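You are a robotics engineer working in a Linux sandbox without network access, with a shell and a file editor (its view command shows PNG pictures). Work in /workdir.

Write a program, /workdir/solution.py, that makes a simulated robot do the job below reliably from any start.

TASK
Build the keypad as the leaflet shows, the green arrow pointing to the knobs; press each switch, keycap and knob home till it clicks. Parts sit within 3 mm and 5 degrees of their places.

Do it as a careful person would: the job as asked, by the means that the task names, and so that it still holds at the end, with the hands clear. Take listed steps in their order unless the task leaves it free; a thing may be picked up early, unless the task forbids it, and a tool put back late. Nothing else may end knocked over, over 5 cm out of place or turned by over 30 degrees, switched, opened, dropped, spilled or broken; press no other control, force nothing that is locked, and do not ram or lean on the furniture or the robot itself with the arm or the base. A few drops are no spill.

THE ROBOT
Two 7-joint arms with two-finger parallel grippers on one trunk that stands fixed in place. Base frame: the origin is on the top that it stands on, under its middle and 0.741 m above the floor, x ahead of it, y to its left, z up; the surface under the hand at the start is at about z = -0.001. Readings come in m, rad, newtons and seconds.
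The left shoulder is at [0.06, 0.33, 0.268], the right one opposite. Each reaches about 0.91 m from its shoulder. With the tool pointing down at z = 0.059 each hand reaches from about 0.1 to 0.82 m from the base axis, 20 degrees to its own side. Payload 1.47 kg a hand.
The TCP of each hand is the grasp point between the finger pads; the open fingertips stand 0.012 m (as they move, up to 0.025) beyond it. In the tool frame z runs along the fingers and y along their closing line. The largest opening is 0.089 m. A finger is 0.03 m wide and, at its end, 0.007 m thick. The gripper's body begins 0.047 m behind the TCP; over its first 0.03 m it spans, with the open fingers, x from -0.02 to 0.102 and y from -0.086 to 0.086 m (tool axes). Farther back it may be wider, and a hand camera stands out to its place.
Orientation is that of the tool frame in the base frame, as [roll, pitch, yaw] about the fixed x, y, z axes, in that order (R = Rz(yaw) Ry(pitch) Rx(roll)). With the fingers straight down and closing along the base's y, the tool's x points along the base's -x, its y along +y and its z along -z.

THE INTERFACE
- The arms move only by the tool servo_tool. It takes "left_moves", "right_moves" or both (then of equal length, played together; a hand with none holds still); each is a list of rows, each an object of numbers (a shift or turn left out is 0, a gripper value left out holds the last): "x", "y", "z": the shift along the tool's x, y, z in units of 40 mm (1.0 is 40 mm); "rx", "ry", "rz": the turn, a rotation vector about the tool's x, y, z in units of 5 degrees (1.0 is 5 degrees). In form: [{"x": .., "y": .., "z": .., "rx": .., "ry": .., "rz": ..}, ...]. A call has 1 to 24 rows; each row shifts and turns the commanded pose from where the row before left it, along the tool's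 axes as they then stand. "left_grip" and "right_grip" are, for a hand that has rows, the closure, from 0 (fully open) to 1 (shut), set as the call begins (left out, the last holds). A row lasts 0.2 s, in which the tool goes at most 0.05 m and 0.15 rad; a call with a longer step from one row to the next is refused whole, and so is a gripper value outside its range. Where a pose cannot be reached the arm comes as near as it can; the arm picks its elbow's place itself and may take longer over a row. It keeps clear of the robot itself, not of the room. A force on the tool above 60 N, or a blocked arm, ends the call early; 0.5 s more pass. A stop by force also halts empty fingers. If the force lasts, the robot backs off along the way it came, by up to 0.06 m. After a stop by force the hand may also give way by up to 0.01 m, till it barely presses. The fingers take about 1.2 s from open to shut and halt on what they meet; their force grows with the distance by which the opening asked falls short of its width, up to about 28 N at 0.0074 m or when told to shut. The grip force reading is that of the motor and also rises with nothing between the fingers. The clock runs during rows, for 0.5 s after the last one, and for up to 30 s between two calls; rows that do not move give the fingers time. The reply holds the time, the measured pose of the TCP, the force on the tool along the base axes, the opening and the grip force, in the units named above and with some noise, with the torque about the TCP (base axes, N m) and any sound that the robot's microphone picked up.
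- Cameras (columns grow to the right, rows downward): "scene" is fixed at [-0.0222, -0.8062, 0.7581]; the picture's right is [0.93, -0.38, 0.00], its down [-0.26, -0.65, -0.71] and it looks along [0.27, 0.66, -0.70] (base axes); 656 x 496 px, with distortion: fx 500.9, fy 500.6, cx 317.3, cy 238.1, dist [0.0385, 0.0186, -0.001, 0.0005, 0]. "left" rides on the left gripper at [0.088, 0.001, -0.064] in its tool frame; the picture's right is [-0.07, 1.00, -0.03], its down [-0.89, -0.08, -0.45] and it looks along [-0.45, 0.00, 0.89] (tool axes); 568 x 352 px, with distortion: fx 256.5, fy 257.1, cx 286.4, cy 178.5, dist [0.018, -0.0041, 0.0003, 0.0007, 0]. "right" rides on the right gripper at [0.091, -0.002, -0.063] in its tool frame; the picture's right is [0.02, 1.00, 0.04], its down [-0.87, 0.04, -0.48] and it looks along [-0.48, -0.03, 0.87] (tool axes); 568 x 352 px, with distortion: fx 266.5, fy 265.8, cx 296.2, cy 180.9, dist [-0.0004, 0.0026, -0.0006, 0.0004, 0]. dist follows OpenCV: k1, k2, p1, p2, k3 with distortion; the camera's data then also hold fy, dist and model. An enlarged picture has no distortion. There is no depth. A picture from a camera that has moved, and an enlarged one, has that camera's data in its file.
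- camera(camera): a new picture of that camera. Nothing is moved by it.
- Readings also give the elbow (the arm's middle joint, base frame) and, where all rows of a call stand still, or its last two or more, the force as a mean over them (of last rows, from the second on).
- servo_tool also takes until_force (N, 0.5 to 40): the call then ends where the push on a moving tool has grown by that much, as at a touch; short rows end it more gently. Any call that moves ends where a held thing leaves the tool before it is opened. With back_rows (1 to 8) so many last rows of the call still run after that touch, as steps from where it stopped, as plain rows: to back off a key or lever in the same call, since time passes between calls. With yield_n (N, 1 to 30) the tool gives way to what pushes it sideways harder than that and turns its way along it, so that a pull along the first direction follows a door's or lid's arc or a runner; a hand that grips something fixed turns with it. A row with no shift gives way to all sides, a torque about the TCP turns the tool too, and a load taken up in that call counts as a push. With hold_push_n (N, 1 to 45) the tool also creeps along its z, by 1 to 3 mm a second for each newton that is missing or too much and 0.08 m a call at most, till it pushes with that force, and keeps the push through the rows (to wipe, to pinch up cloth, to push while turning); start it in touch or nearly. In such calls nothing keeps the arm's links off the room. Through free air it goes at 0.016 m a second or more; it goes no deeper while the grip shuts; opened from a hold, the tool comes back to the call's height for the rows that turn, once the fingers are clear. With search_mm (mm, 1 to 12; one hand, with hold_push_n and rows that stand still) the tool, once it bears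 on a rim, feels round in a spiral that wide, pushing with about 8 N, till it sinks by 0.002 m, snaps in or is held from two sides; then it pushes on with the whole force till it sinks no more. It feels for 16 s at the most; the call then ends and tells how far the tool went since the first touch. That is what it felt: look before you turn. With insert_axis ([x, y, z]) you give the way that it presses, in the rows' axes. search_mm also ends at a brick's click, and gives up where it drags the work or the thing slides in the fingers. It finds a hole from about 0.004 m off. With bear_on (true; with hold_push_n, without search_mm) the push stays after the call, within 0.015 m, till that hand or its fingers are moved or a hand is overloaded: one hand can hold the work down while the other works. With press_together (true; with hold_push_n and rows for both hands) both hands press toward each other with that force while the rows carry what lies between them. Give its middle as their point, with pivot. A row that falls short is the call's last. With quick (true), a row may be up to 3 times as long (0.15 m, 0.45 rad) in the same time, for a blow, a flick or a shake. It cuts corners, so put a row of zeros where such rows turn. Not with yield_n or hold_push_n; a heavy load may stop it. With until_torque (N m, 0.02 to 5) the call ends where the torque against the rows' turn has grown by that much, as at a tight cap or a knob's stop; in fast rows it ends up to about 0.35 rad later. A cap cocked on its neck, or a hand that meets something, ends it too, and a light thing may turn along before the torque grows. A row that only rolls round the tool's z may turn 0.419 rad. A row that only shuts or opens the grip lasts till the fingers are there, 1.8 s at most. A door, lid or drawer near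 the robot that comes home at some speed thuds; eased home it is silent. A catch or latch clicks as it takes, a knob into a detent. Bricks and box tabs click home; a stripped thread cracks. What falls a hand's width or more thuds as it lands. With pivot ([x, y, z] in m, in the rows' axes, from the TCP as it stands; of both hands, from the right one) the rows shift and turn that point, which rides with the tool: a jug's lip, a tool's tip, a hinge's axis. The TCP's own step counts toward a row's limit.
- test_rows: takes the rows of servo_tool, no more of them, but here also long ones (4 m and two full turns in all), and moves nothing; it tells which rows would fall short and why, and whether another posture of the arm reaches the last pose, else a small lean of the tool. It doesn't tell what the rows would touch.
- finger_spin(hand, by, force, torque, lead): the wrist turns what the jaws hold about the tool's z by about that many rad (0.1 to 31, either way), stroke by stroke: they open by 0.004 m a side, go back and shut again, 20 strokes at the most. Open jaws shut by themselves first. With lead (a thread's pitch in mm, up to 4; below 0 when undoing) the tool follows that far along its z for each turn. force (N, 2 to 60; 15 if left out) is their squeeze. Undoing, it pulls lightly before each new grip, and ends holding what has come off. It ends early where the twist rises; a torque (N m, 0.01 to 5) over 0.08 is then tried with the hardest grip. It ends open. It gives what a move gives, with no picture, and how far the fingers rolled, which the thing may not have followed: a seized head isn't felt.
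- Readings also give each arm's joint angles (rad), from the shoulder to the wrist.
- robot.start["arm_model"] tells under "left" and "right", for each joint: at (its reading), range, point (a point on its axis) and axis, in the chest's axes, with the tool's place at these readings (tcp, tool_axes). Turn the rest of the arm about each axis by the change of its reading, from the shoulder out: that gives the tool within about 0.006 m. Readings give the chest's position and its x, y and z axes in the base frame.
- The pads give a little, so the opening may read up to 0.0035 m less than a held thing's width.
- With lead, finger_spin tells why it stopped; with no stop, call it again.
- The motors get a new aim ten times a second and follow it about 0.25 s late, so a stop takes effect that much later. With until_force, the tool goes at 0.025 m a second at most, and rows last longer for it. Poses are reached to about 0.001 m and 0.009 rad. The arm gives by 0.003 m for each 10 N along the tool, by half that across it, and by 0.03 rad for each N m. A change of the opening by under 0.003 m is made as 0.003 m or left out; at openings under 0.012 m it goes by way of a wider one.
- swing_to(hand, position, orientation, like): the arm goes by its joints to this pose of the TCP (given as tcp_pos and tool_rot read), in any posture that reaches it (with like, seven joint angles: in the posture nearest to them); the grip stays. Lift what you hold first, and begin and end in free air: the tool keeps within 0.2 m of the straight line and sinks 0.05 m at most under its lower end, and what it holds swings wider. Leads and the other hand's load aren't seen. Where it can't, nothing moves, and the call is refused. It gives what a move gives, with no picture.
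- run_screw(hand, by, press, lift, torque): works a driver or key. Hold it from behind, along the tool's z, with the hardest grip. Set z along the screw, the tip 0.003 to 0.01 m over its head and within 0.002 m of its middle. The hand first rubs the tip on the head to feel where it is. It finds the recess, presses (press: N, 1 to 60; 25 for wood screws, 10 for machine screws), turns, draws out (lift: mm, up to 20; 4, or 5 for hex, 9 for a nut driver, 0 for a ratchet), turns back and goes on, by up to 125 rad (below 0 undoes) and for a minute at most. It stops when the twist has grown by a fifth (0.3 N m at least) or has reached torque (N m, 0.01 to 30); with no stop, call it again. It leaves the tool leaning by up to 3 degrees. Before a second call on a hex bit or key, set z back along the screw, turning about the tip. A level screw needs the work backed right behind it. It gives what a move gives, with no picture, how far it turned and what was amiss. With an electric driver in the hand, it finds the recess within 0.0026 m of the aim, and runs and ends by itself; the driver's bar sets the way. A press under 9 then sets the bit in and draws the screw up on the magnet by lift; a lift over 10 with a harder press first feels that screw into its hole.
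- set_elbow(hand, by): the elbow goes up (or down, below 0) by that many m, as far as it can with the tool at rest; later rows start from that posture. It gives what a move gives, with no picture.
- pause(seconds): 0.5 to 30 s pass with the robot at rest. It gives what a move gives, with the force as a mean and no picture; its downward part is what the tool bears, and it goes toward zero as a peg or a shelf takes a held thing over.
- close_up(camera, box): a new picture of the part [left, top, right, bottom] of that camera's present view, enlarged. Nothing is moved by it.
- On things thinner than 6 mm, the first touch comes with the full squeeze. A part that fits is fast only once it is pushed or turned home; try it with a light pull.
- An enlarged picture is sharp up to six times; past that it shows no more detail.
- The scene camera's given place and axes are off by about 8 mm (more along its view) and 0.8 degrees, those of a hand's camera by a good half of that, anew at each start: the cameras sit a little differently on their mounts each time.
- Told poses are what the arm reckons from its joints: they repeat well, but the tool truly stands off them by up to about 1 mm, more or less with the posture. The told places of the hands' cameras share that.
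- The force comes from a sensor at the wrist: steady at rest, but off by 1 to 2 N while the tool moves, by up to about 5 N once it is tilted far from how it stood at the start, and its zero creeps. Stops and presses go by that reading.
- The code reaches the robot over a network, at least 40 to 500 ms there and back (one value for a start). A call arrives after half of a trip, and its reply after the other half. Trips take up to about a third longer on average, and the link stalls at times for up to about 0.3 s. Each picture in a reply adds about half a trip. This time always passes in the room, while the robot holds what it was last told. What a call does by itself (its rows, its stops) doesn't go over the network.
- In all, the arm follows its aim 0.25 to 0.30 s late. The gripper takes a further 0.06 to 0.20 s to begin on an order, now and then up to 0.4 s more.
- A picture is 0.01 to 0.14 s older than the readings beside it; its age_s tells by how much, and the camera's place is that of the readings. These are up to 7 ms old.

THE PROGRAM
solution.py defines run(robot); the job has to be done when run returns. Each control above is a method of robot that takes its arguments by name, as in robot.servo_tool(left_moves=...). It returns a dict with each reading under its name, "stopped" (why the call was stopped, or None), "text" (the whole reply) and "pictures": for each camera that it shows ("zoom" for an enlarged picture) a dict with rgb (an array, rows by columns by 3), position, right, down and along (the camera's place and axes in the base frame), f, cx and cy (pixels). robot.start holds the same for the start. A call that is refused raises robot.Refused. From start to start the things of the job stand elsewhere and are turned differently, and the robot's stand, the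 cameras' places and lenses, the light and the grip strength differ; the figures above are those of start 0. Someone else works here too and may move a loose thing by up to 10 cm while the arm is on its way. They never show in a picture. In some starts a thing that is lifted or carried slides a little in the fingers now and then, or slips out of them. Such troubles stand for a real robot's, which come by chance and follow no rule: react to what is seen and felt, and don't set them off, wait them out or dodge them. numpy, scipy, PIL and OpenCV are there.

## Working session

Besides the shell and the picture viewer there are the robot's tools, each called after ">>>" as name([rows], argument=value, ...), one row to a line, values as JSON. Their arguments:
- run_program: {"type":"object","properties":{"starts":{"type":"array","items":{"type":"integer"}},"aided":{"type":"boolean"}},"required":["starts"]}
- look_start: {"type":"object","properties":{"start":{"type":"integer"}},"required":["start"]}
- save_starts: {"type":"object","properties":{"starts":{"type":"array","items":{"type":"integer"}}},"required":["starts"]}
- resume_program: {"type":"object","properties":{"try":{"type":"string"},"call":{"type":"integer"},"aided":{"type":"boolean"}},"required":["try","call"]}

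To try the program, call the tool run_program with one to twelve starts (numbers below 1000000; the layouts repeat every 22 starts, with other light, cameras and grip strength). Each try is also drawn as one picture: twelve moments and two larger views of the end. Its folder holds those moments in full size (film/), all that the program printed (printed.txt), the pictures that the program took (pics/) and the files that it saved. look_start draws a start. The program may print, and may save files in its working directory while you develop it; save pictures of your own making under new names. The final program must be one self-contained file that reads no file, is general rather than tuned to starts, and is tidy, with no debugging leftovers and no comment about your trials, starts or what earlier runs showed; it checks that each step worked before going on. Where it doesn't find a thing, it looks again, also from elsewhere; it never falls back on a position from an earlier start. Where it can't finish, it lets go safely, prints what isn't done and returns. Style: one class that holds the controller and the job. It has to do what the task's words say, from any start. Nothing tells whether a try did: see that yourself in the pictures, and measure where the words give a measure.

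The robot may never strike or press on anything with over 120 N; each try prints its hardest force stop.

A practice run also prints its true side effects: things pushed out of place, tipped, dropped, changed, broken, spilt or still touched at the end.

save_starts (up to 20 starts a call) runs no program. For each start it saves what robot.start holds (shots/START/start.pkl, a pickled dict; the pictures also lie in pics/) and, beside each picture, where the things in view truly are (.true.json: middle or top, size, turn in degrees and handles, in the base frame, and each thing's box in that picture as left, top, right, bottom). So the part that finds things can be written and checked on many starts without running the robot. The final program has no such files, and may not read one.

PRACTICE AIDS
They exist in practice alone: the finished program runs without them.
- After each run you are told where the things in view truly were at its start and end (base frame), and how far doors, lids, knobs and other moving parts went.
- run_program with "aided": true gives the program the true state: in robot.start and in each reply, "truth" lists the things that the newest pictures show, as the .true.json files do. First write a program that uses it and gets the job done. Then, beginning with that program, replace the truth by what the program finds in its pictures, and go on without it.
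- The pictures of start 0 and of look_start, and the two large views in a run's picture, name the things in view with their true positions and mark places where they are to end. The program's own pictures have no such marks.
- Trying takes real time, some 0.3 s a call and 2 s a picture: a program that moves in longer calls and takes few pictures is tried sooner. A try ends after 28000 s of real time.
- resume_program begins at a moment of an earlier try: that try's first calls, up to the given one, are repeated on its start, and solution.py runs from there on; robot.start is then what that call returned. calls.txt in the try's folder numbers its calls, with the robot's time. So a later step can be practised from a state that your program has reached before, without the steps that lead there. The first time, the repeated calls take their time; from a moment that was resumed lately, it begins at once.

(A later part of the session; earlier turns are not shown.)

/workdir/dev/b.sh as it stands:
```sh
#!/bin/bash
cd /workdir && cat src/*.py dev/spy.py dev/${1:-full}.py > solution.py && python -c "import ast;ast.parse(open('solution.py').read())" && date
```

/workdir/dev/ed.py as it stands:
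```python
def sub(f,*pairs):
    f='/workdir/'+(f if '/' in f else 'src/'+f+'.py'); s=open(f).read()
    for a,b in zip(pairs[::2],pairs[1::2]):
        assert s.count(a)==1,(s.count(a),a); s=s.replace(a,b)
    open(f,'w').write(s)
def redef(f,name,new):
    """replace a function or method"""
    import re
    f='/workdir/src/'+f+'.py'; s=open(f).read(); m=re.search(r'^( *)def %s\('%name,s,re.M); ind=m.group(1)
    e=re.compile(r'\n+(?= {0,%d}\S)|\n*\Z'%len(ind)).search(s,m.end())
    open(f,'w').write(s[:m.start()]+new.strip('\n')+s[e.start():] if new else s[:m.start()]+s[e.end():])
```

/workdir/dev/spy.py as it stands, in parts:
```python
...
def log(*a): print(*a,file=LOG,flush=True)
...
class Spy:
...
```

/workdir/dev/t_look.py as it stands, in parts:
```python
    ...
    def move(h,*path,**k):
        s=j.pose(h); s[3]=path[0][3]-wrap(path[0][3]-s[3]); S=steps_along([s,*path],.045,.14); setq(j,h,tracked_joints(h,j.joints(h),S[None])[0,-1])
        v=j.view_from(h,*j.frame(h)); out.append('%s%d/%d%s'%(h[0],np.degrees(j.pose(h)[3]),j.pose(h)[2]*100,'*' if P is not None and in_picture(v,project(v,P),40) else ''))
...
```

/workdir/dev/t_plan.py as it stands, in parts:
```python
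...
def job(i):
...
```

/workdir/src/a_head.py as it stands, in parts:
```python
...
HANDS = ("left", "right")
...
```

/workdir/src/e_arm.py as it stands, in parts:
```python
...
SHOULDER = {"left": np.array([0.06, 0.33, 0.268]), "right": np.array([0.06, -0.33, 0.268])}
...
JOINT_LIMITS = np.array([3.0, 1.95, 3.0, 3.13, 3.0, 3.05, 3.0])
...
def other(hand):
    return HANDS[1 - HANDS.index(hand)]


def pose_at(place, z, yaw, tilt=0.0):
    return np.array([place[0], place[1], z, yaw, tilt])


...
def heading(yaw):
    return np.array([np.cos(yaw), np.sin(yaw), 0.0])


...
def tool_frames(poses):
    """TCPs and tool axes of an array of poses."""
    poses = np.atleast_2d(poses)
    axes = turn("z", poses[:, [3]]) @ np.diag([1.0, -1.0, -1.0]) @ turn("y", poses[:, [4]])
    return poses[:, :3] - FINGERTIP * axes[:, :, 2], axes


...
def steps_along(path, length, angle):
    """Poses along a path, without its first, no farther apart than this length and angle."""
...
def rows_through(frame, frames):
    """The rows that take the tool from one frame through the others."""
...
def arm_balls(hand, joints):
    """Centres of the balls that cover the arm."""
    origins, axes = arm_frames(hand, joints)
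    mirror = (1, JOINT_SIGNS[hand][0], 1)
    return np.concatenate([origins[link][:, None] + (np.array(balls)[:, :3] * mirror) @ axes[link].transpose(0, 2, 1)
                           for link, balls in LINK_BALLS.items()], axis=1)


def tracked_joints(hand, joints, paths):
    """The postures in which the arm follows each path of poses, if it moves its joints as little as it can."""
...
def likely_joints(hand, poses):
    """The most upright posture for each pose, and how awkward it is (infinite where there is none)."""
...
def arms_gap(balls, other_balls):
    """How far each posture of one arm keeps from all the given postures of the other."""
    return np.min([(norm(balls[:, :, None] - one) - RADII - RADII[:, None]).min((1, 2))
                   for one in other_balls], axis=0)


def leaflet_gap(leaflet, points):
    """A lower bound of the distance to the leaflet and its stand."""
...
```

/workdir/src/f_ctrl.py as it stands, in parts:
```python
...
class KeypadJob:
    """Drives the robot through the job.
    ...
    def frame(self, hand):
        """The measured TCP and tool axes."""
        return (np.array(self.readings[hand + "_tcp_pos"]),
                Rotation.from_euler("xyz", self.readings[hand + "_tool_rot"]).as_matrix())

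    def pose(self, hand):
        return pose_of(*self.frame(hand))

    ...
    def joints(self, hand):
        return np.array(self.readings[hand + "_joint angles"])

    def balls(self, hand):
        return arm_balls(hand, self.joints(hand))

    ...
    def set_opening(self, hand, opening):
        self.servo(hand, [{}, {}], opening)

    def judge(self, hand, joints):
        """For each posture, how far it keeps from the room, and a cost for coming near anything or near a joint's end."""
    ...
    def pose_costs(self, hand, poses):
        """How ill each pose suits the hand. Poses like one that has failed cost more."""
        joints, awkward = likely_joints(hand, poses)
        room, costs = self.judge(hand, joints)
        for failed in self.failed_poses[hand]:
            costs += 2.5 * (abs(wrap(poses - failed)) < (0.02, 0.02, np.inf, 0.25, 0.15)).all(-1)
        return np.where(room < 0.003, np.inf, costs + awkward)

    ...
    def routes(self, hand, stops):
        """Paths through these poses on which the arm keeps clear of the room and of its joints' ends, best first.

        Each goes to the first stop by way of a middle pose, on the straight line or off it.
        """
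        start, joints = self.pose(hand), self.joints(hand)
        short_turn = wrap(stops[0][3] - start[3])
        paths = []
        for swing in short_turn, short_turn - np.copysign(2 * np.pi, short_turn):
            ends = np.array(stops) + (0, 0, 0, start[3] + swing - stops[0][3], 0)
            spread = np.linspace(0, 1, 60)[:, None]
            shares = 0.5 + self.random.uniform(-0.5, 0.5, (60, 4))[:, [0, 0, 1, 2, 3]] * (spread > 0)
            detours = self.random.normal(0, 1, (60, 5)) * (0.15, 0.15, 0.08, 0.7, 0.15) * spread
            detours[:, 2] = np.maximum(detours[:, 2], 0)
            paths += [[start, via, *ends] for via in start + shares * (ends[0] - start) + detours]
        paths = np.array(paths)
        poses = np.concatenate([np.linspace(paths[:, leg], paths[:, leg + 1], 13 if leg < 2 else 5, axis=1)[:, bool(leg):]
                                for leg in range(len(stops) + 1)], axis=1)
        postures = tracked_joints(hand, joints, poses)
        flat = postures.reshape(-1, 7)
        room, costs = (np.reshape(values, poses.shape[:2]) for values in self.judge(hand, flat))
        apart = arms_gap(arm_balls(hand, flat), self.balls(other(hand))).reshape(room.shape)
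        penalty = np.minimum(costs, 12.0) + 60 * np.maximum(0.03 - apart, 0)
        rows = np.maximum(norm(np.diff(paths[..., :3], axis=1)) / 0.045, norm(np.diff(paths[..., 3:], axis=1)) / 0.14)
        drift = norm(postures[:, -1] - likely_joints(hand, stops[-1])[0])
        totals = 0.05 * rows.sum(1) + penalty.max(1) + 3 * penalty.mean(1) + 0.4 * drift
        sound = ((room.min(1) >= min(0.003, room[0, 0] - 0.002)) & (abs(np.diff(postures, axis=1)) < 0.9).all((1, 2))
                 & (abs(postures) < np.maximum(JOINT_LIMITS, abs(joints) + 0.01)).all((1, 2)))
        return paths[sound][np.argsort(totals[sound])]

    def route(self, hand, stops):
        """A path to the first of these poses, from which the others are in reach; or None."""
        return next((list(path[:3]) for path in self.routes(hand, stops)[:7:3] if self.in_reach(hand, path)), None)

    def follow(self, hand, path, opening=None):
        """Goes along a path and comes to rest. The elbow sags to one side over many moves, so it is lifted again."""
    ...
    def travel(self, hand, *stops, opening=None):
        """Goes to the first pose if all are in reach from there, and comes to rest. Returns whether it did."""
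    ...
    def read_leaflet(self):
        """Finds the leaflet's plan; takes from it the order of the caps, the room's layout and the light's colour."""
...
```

View /workdir/runs/020_start35/film.png

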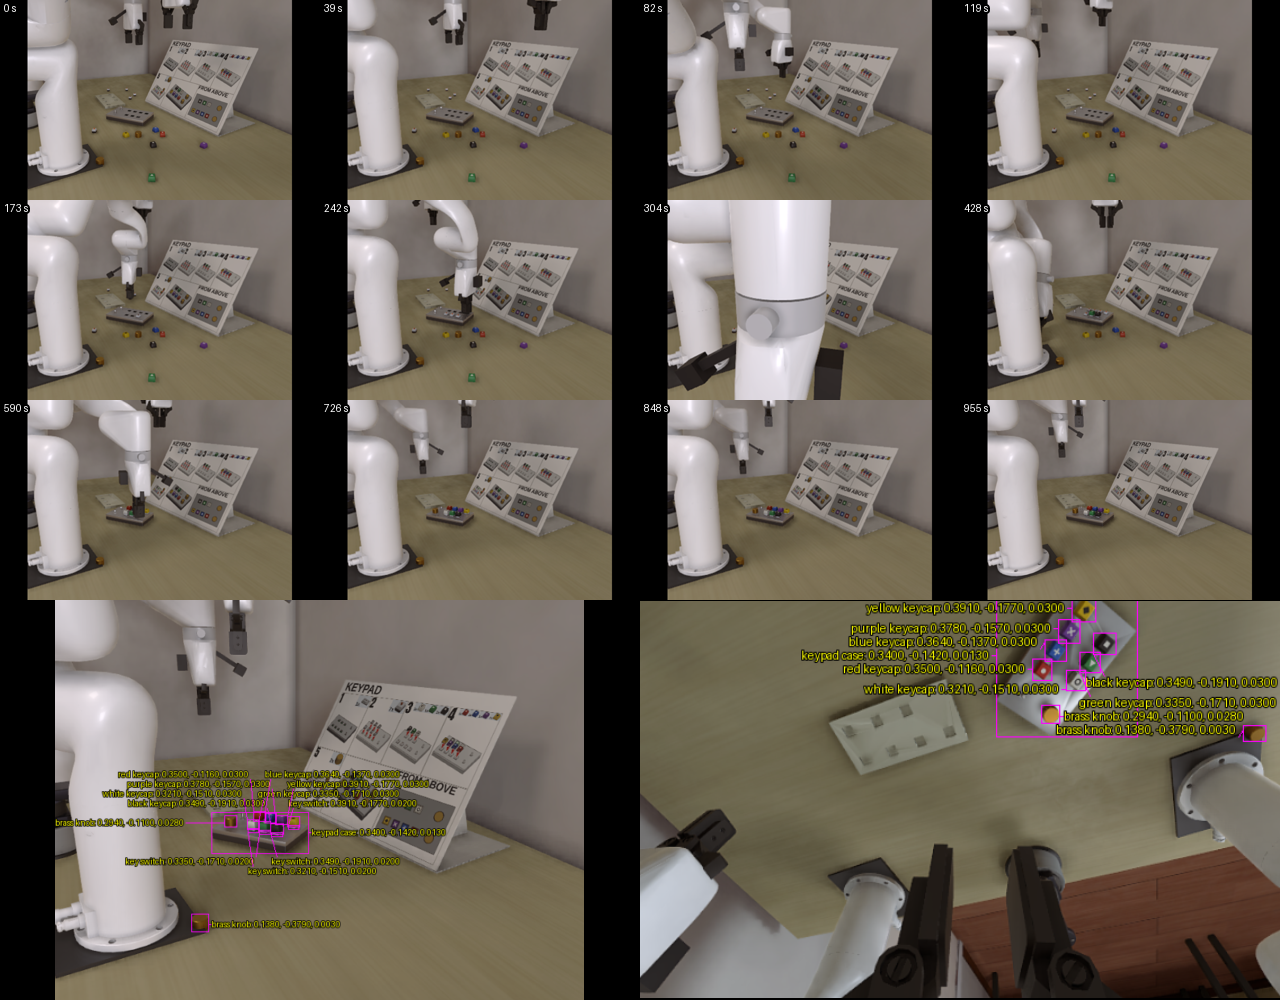

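```bash
cd /workdir && cat > dev/coll.py <<'E'
# exploration: where does the robot stop for itself?
def run(robot):
    r=Spy(robot); j=r.job=KeypadJob(r); out=open('coll.pkl','wb')
    rng=np.random.default_rng(int(abs(j.pose('left')[0])*1e7))
    try:
        j.read_leaflet(); j.table=0.03; t0=time.time()
        for h in HANDS: j.set_opening(h,0.024)
        def rec(h,kind,text): pickle.dump(dict(h=h,kind=kind,text=text,q={k:j.joints(k) for k in HANDS},pose=j.pose(h)),out); out.flush()
        while time.time()-t0<900:
            h=HANDS[rng.integers(2)]; mode=rng.choice(['own','other','other','pole'])
            base=SHOULDER[h] if mode=='own' else SHOULDER[other(h)] if mode=='other' else np.zeros(3)
            idle=other(h)
            try:
                b=rng.uniform(-1.6,1.6); j.travel(idle,pose_at(SHOULDER[idle]+rng.uniform(.28,.5)*heading(b),rng.uniform(.15,.4),b+rng.uniform(-1.5,1.5)))
                for rep in range(4):
                    b=rng.uniform(-1.5,1.5,200); yaw=rng.uniform(-np.pi,np.pi,200); tilt=np.radians(rng.uniform(-35,65,200))
                    d={'own':.2,'other':.2,'pole':.17}[mode]
                    P=np.array([pose_at(base+d*heading(bb),.075,y,t) for bb,y,t in zip(b,yaw,tilt)])
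                    lean=-np.sin(tilt)*np.cos(yaw-b); c=j.pose_costs(h,P)
                    g=arms_gap(arm_balls(h,likely_joints(h,P)[0]),j.balls(idle))
                    ok=np.flatnonzero((c<1.5)&(lean>(0.15 if mode!='pole' else -1))&(g>.01))
                    for k in ok[:3]:
                        path=j.route(h,[P[k]])
                        if path: break
                    else: continue
                    j.follow(h,path); rec(h,'free',''); start=j.pose(h)
                    goal=start-np.r_[.15*heading(b[k]),0,0]; S=steps_along([start,goal],.008,.14)
                    Q=tracked_joints(h,j.joints(h),S[None])[0]; room,_=j.judge(h,Q); bad=(room<.01)|(abs(Q)>JOINT_LIMITS-(.1,.1,.1,-.03,.1,.1,.1)).any(1)
                    n=bad.argmax() if bad.any() else len(S)
                    if n<2: continue
                    o=r.servo_tool(**{h+'_moves':rows_through(j.frame(h),list(zip(*tool_frames(S[:n]))))}); j.readings.update(o)
                    rec(h,'stop' if 'out of reach' in o['text'] else 'free',o['text'])
                    j.move(h,start,step=.015)
            except (RuntimeError,r.Refused) as e: log('oops',e)
    except Exception: log('FAILED',traceback.format_exc())
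E
python - <<'E'
exec(open('/workdir/dev/ed.py').read())
sub('f_ctrl',"+ 0.4 * drift","+ 1.0 * drift")
E
dev/b.sh coll
cat > /tmp/v.py <<'E'
__name__='x'; exec(open('dev/t_plan.py').read())
for i in range(22):
    j=job(i); n,o=j.walls
    print(i,[round(float((o-n@SHOULDER[h]).min()),2) for h in HANDS],[round(float(leaflet_gap(j.leaflet,SHOULDER[h]*(1,1,.2))),2) for h in HANDS],end=' | ')
E
python /tmp/v.py
```

```text
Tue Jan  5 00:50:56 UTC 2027
0 [0.25, 0.4] [0.45, 0.39] | 1 [0.3, 0.33] [0.45, 0.49] | 2 [0.35, 0.33] [0.34, 0.53] | 3 [0.45, 0.3] [0.43, 0.46] | 4 [0.18, 0.6] [0.46, 0.49] | 5 [0.18, 0.58] [0.38, 0.49] | 6 [0.39, 0.3] [0.33, 0.44] | 7 [0.2, 0.5] [0.36, 0.39] | 8 [0.49, 0.3] [0.41, 0.44] | 9 [0.27, 0.41] [0.4, 0.33] | 10 [0.34, 0.32] [0.42, 0.38] | 11 [0.22, 0.44] [0.41, 0.48] | 12 [0.46, 0.3] [0.45, 0.37] | 13 [0.18, 0.59] [0.52, 0.42] | 14 [0.21, 0.44] [0.47, 0.38] | 15 [0.3, 0.38] [0.33, 0.36] | 16 [0.27, 0.38] [0.44, 0.39] | 17 [0.21, 0.44] [0.47, 0.39] | 18 [0.54, 0.3] [0.41, 0.46] | 19 [0.2, 0.45] [0.49, 0.4] | 20 [0.36, 0.11] [0.55, 0.29] | 21 [0.18, 0.57] [0.44, 0.5] | 
```

>>> run_program(starts=[1,3,8,18,23,45], aided=true)

```text
start 1: the program ran to its end; ended at 1695 s after 698 calls; force stops 0; side effects: none; picture: runs/021_start1/film.png
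truly, at the start (base frame, m): keypad case middle [0.219, 0.15, 0.009], turned -104.0 degrees; key switch middle [0.335, 0.132, -0.001], turned -3.0 degrees; purple keycap middle [0.37, -0.002, -0.002], turned -34.0 degrees; key switch middle [0.433, 0.214, -0.001], turned 137.0 degrees; green keycap middle [0.205, 0.022, -0.002], turned -2.0 degrees; key switch middle [0.499, 0.332, -0.001], turned -55.0 degrees; black keycap middle [0.396, -0.194, -0.002], turned -4.0 degrees; key switch middle [0.253, 0.337, -0.001], turned -89.0 degrees; yellow keycap middle [0.295, -0.002, -0.002], turned 130.0 degrees; key switch middle [0.307, 0.235, -0.001], turned 10.0 degrees; white keycap middle [0.529, -0.193, -0.002], turned 174.0 degrees; key switch middle [0.39, 0.219, -0.001], turned -112.0 degrees; red keycap middle [0.375, -0.123, -0.002], turned 175.0 degrees; key switch middle [0.36, 0.052, -0.001], turned -78.0 degrees; blue keycap middle [0.174, -0.185, -0.002], turned 142.0 degrees; brass knob middle [0.27, -0.107, -0.001], turned -160.0 degrees
truly, at the end (base frame, m): keypad case middle [0.219, 0.15, 0.009], turned -104.0 degrees; key switch middle [0.335, 0.132, -0.001], turned -3.0 degrees; purple keycap middle [0.37, -0.002, -0.002], turned -34.0 degrees; key switch middle [0.433, 0.214, -0.001], turned 137.0 degrees; green keycap middle [0.205, 0.022, -0.002], turned -2.0 degrees; key switch middle [0.499, 0.332, -0.001], turned -55.0 degrees; black keycap middle [0.396, -0.194, -0.002], turned -4.0 degrees; key switch middle [0.253, 0.337, -0.001], turned -89.0 degrees; yellow keycap middle [0.295, -0.002, -0.002], turned 130.0 degrees; key switch middle [0.307, 0.235, -0.001], turned 10.0 degrees; white keycap middle [0.529, -0.193, -0.002],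 turned 174.0 degrees; key switch middle [0.39, 0.219, -0.001], turned -112.0 degrees; red keycap middle [0.375, -0.123, -0.002], turned 175.0 degrees; key switch middle [0.36, 0.052, -0.001], turned -78.0 degrees; blue keycap middle [0.174, -0.185, -0.002], turned 142.0 degrees; brass knob middle [0.27, -0.107, -0.001], turned -160.0 degrees

start 3: the program ran to its end; ended at 1626 s after 744 calls; force stops 1, the hardest at 62 N; side effects: none; picture: runs/021_start3/film.png
truly, at the start (base frame, m): keypad case middle [0.196, 0.063, 0.016], turned 81.0 degrees; key switch middle [0.203, 0.178, 0.007], turned -134.0 degrees; black keycap middle [0.306, -0.063, 0.005], turned 150.0 degrees; key switch middle [0.195, 0.313, 0.007], turned -6.0 degrees; green keycap middle [0.428, 0.08, 0.005], turned -122.0 degrees; key switch middle [0.367, 0.124, 0.007], turned 101.0 degrees; purple keycap middle [0.159, -0.146, 0.005], turned -99.0 degrees; key switch middle [0.444, 0.404, 0.007], turned 7.0 degrees; yellow keycap middle [0.386, -0.148, 0.005], turned 3.0 degrees; key switch middle [0.414, 0.145, 0.007], turned 155.0 degrees; blue keycap middle [0.363, 0.032, 0.005], turned -9.0 degrees; key switch middle [0.408, 0.437, 0.007], turned -140.0 degrees; white keycap middle [0.287, 0.129, 0.005], turned -92.0 degrees; key switch middle [0.287, 0.035, 0.007], turned -91.0 degrees; red keycap middle [0.327, 0.23, 0.005], turned -147.0 degrees; brass knob middle [0.325, -0.26, 0.007], turned -50.0 degrees
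truly, at the end (base frame, m): keypad case middle [0.196, 0.063, 0.016], turned 81.0 degrees; key switch middle [0.203, 0.178, 0.007], turned -134.0 degrees; black keycap middle [0.306, -0.063, 0.005], turned 150.0 degrees; key switch middle [0.195, 0.313, 0.007], turned -6.0 degrees; green keycap middle [0.428, 0.08, 0.005], turned -122.0 degrees; key switch middle [0.367, 0.124, 0.007], turned 101.0 degrees; purple keycap middle [0.159, -0.146, 0.005], turned -99.0 degrees; key switch middle [0.444, 0.404, 0.007], turned 7.0 degrees; yellow keycap middle [0.386, -0.148, 0.005], turned 3.0 degrees; key switch middle [0.414, 0.145, 0.007], turned 155.0 degrees; blue keycap middle [0.363, 0.032, 0.005], turned -9.0 degrees; key switch middle [0.408, 0.437, 0.007], turned -140.0 degrees; white keycap middle [0.287, 0.129, 0.005], turned -92.0 degrees; key switch middle [0.287, 0.035, 0.007], turned -91.0 degrees; red keycap middle [0.327, 0.23, 0.005], turned -147.0 degrees; brass knob middle [0.325, -0.26, 0.007], turned -50.0 degrees

start 8: the program ran to its end; ended at 1152 s after 1767 calls; force stops 4, the hardest at 380 N; side effects: pressed on the robot itself with the arm or base; picture: runs/021_start8/film.png
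truly, at the start (base frame, m): keypad case middle [0.321, -0.002, 0.014], turned 72.0 degrees; key switch middle [0.455, 0.31, 0.005], turned -76.0 degrees; purple keycap middle [0.198, -0.088, 0.004], turned 7.0 degrees; key switch middle [0.216, 0.132, 0.005], turned -35.0 degrees; green keycap middle [0.269, 0.221, 0.004], turned 65.0 degrees; key switch middle [0.182, 0.264, 0.005], turned -76.0 degrees; red keycap middle [0.364, -0.299, 0.004], turned -133.0 degrees; key switch middle [0.381, -0.137, 0.005], turned -54.0 degrees; yellow keycap middle [0.43, 0.028, 0.004], turned -61.0 degrees; key switch middle [0.391, 0.456, 0.005], turned 4.0 degrees; black keycap middle [0.306, -0.199, 0.004], turned -45.0 degrees; key switch middle [0.315, 0.144, 0.005], turned -109.0 degrees; blue keycap middle [0.465, -0.231, 0.004], turned -58.0 degrees; key switch middle [0.258, 0.161, 0.005], turned -125.0 degrees; white keycap middle [0.382, 0.129, 0.004], turned 17.0 degrees; brass knob middle [0.224, -0.191, 0.005], turned 56.0 degrees
truly, at the end (base frame, m): keypad case middle [0.321, -0.002, 0.014], turned 72.0 degrees; key switch middle [0.455, 0.31, 0.005], turned -76.0 degrees; purple keycap middle [0.198, -0.088, 0.004], turned 7.0 degrees; key switch middle [0.216, 0.132, 0.005], turned -35.0 degrees; green keycap middle [0.269, 0.221, 0.004], turned 65.0 degrees; key switch middle [0.182, 0.264, 0.005], turned -76.0 degrees; yellow keycap middle [0.43, 0.028, 0.004], turned -61.0 degrees; key switch middle [0.391, 0.456, 0.005], turned 4.0 degrees; blue keycap middle [0.465, -0.231, 0.004], turned -58.0 degrees; white keycap middle [0.382, 0.129, 0.004], turned 17.0 degrees

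start 18: the program ran to its end; ended at 1641 s after 750 calls; force stops 0; side effects: none; picture: runs/021_start18/film.png
truly, at the start (base frame, m): keypad case middle [0.158, 0.055, 0.01], turned -28.0 degrees; key switch middle [0.183, 0.309, 0.0], turned 112.0 degrees; purple keycap middle [0.242, -0.269, -0.002], turned -68.0 degrees; key switch middle [0.122, 0.206, 0.0], turned -92.0 degrees; green keycap middle [0.357, -0.299, -0.002], turned -120.0 degrees; key switch middle [0.389, 0.152, 0.0], turned -124.0 degrees; blue keycap middle [0.447, -0.135, -0.002], turned -116.0 degrees; key switch middle [0.381, 0.286, 0.0], turned -94.0 degrees; yellow keycap middle [0.361, -0.181, -0.002], turned 160.0 degrees; red keycap middle [0.422, -0.279, -0.002], turned 4.0 degrees; white keycap middle [0.408, -0.042, -0.002], turned 105.0 degrees; key switch middle [0.281, 0.158, 0.0], turned -64.0 degrees; black keycap middle [0.285, -0.112, -0.002], turned -128.0 degrees; brass knob middle [0.373, 0.077, 0.0], turned -7.0 degrees; brass knob middle [0.369, -0.056, 0.0], turned 29.0 degrees; leaflet middle [0.574, 0.147, 0.123], turned -101.0 degrees
truly, at the end (base frame, m): keypad case middle [0.158, 0.055, 0.01], turned -28.0 degrees; purple keycap middle [0.242, -0.269, -0.002], turned -68.0 degrees; key switch middle [0.122, 0.206, 0.0], turned -92.0 degrees; green keycap middle [0.357, -0.299, -0.002], turned -120.0 degrees; key switch middle [0.389, 0.152, 0.0], turned -124.0 degrees; blue keycap middle [0.447, -0.135, -0.002], turned -116.0 degrees; key switch middle [0.381, 0.286, 0.0], turned -94.0 degrees; yellow keycap middle [0.361, -0.181, -0.002], turned 160.0 degrees; red keycap middle [0.422, -0.279, -0.002], turned 4.0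 degrees; white keycap middle [0.408, -0.042, -0.002], turned 105.0 degrees; key switch middle [0.281, 0.158, 0.0], turned -64.0 degrees; black keycap middle [0.285, -0.112, -0.002], turned -128.0 degrees; brass knob middle [0.373, 0.077, 0.0], turned -7.0 degrees; brass knob middle [0.369, -0.056, 0.0], turned 29.0 degrees; leaflet middle [0.574, 0.147, 0.123], turned -101.0 degrees

start 23: the program ran to its end; ended at 1526 s after 860 calls; force stops 0; side effects: none; picture: runs/021_start23/film.png
truly, at the start (base frame, m): keypad case middle [0.219, 0.15, 0.009], turned -104.0 degrees; key switch middle [0.335, 0.132, -0.001], turned -3.0 degrees; purple keycap middle [0.37, -0.002, -0.002], turned -34.0 degrees; key switch middle [0.433, 0.214, -0.001], turned 137.0 degrees; green keycap middle [0.205, 0.022, -0.002], turned -2.0 degrees; key switch middle [0.499, 0.332, -0.001], turned -55.0 degrees; black keycap middle [0.396, -0.194, -0.002], turned -4.0 degrees; key switch middle [0.253, 0.337, -0.001], turned -89.0 degrees; yellow keycap middle [0.295, -0.002, -0.002], turned 130.0 degrees; key switch middle [0.307, 0.235, -0.001], turned 10.0 degrees; white keycap middle [0.529, -0.193, -0.002], turned 174.0 degrees; key switch middle [0.39, 0.219, -0.001], turned -112.0 degrees; red keycap middle [0.375, -0.123, -0.002], turned 175.0 degrees; key switch middle [0.36, 0.052, -0.001], turned -78.0 degrees; brass knob middle [0.27, -0.107, -0.001], turned -160.0 degrees; brass knob middle [0.467, 0.041, -0.001], turned 117.0 degrees
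truly, at the end (base frame, m): keypad case middle [0.219, 0.15, 0.009], turned -104.0 degrees; key switch middle [0.335, 0.132, -0.001], turned -3.0 degrees; purple keycap middle [0.37, -0.002, -0.002], turned -34.0 degrees; key switch middle [0.433, 0.214, -0.001], turned 137.0 degrees; green keycap middle [0.205, 0.022, -0.002], turned -2.0 degrees; key switch middle [0.499, 0.332, -0.001], turned -55.0 degrees; black keycap middle [0.396, -0.194, -0.002], turned -4.0 degrees; key switch middle [0.253, 0.337, -0.001], turned -89.0 degrees; yellow keycap middle [0.295, -0.002, -0.002], turned 130.0 degrees; key switch middle [0.307, 0.235, -0.001], turned 10.0 degrees; white keycap middle [0.529, -0.193, -0.002], turned 174.0 degrees; key switch middle [0.39, 0.219, -0.001], turned -112.0 degrees; red keycap middle [0.375, -0.123, -0.002], turned 175.0 degrees; key switch middle [0.36, 0.052, -0.001], turned -78.0 degrees; blue keycap middle [0.174, -0.185, -0.002], turned 142.0 degrees; brass knob middle [0.27, -0.107, -0.001], turned -160.0 degrees

start 45: the program ran to its end; ended at 1666 s after 746 calls; force stops 0; side effects: none; picture: runs/021_start45/film.png
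truly, at the start (base frame, m): keypad case middle [0.219, 0.15, 0.009], turned -104.0 degrees; key switch middle [0.335, 0.132, -0.001], turned -3.0 degrees; purple keycap middle [0.37, -0.002, -0.002], turned -34.0 degrees; key switch middle [0.433, 0.214, -0.001], turned 137.0 degrees; green keycap middle [0.205, 0.022, -0.002], turned -2.0 degrees; key switch middle [0.499, 0.332, -0.001], turned -55.0 degrees; black keycap middle [0.396, -0.195, -0.002], turned -4.0 degrees; key switch middle [0.253, 0.337, -0.001], turned -89.0 degrees; yellow keycap middle [0.295, -0.002, -0.002], turned 130.0 degrees; key switch middle [0.308, 0.234, -0.001], turned 10.0 degrees; white keycap middle [0.529, -0.193, -0.002], turned 174.0 degrees; key switch middle [0.39, 0.219, -0.001], turned -112.0 degrees; red keycap middle [0.375, -0.123, -0.002], turned 175.0 degrees; key switch middle [0.36, 0.052, -0.001], turned -78.0 degrees; blue keycap middle [0.174, -0.185, -0.002], turned 142.0 degrees; brass knob middle [0.27, -0.107, -0.001], turned -160.0 degrees
truly, at the end (base frame, m): keypad case middle [0.219, 0.15, 0.009], turned -104.0 degrees; key switch middle [0.335, 0.132, -0.001], turned -3.0 degrees; purple keycap middle [0.37, -0.002, -0.002], turned -34.0 degrees; key switch middle [0.433, 0.214, -0.001], turned 137.0 degrees; green keycap middle [0.205, 0.022, -0.002], turned -2.0 degrees; key switch middle [0.499, 0.332, -0.001], turned -55.0 degrees; key switch middle [0.253, 0.337, -0.001], turned -89.0 degrees; yellow keycap middle [0.295, -0.002, -0.002], turned 130.0 degrees; key switch middle [0.308, 0.234, -0.001], turned 10.0 degrees; white keycap middle [0.529, -0.193, -0.002], turned 174.0 degrees; key switch middle [0.39, 0.219, -0.001], turned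 -112.0 degrees; key switch middle [0.36, 0.052, -0.001], turned -78.0 degrees; blue keycap middle [0.174, -0.185, -0.002], turned 142.0 degrees; brass knob middle [0.467, 0.04, -0.001], turned 117.0 degrees; leaflet middle [0.649, 0.057, 0.122], turned -86.0 degrees
```

```bash
cd /workdir && for r in 8 3; do echo == $r; grep -n -B4 -A1 "passed its limit\|blocked" runs/021_start$r/log.txt | grep -v " test " | head -24 | sed 's/(the readings are[^|]*//' | cut -c1-330; done
```

```text
== 8
133-152 <module>/run l t271 [75.3 -130.8 74.7 41.0 -12.9] F -0.1 -0.2 0.3 g24.5 | q [2.248, 0.134, -0.77, 2.37, 0.499, 0.599, 1.799]
134-154 <module>/run l t274 [111.7 -137.3 74.6 79.5 -13.1] F 0.1 -0.2 0.1 g24.5 | q [2.4, 0.138, -0.941, 2.426, 0.424, 0.447, 2.496]
135-155 <module>/run l t276 [96.8 -193.6 74.3 79.4 -13.1] F 0.2 0.2 -0.1 g24.5 left hand out of reach, approached as far as the arm can: row 8 (row 8: the arm would meet the other arm; short by 0.005 m and 0.0 rad) | q [2.328, 0.347, -0.845, 2.211, 0.606, 0.545, 2.428]
136-156 <module>/run l t278 [111.9 -137.4 74.7 79.5 -13.3] F -0.2 0.1 0.3 g24.5 | q [2.423, 0.143, -0.963, 2.426, 0.436, 0.447, 2.487]
137:158 travel/make_room l t280 [155.7 10.5 86.7 55.8 -7.4] F 2.7 -4.3 -6.0 g24.5 stopped in row 6 (right hand): the force on the tool passed its limit at 91 N | q [2.011, -0.487, -0.852, 2.77, -0.45, 0.656, 2.527]
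138:SETBACK move the left hand was stopped in row 6 (right hand): the force on the tool passed its limit at 91 N 
139:oops the left hand was stopped in row 6 (right hand): the force on the tool passed its limit at 91 N 
141:161 travel/make_room l t283 [142.6 12.7 133.2 55.5 -16.7] F 0.8 0.5 -0.3 g24.5 stopped in row 4 (right hand): the force on the tool passed its limit at 86 N | q [1.963, -0.749, -0.845, 2.793, -0.435, 0.764, 2.487]
142:SETBACK move the left hand was stopped in row 4 (right hand): the force on the tool passed its limit at 86 N 
143:oops the left hand was stopped in row 4 (right hand): the force on the tool passed its limit at 86 N 
144:163 travel/make_room r t286 [259.7 -80.0 66.0 116.2 8.6] F 2.6 1.0 2.7 g23.5 the left wrist leant on something, up to 437 N stopped in row 5 (left hand): the force on the tool passed its limit at 380 N | q [0.105, -0.447, 0.815, 2.817, 0.752, 0.658, -1.756]
145:SETBACK move the right hand was stopped in row 5 (left hand): the force on the tool passed its limit at 380 N 
146:oops the right hand was stopped in row 5 (left hand): the force on the tool passed its limit at 380 N 
147-  # travel FAILED right 260.5 -577.2 386.7 -61.1 0.0
--
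406:422 <module>/run r t466 [85.0 -87.8 125.3 125.4 -13.2] F -0.4 -2.4 0.6 g23.1 stopped in row 6 (left hand): the force on the tool passed its limit at 84 N | q [2.161, -0.637, -0.513, 2.749, -0.475, 1.204, -0.194]
407:SETBACK move the right hand was stopped in row 6 (left hand): the force on the tool passed its limit at 84 N 
408:oops the right hand was stopped in row 6 (left hand): the force on the tool passed its limit at 84 N 
409-424 REFUSED servo_tool row 1 steps farther than a row can; nothing moved
== 3
547-679 <module>/run r t1471 [206.4 192.7 74.4 -10.0 -24.8] F 0.4 -0.7 0.5 g23.9 | q [1.621, 0.569, -0.593, 1.768, 0.789, 1.182, 0.836]
548-681 travel/make_room l t1474 [422.9 120.4 359.7 -30.1 -0.1] F 0.5 0.4 0.4 g24.3 | q [-0.169, -0.227, 0.597, 1.785, 0.126, 1.548, -0.113]
549-683 run/travel r t1479 [131.0 45.4 223.8 150.7 -0.1] F 1.0 -1.2 0.4 g23.9 | q [1.855, -0.342, -0.422, 2.295, -0.154, 1.161, -1.114]
550-685 <module>/run l t1484 [167.1 33.7 75.0 -150.8 51.9] F 0.7 0.1 0.1 g24.3 | q [-0.22, 0.075, 0.867, 2.595, 0.855, 1.131, -2.615]
551:686 <module>/run l t1490 [64.8 2.5 92.6 -151.1 66.0] F -0.2 0.6 -0.1 g24.3 left hand out of reach, approached as far as the arm can: row 16 (row 16: the arm would meet the robot's body; short by 0.007 m and 0.0 rad) stopped in row 17 (left hand): the force on the tool passed its limit at 62 N | q [-0.775, 0.953, 1.422, 2.805
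552-687 <module>/run l t1492 [171.4 33.8 80.0 -150.7 48.6] F 1.0 -0.1 0.4 g24.3 | q [-0.963, 0.712, 1.562, 2.677, 0.112, 0.791, -2.007]
```

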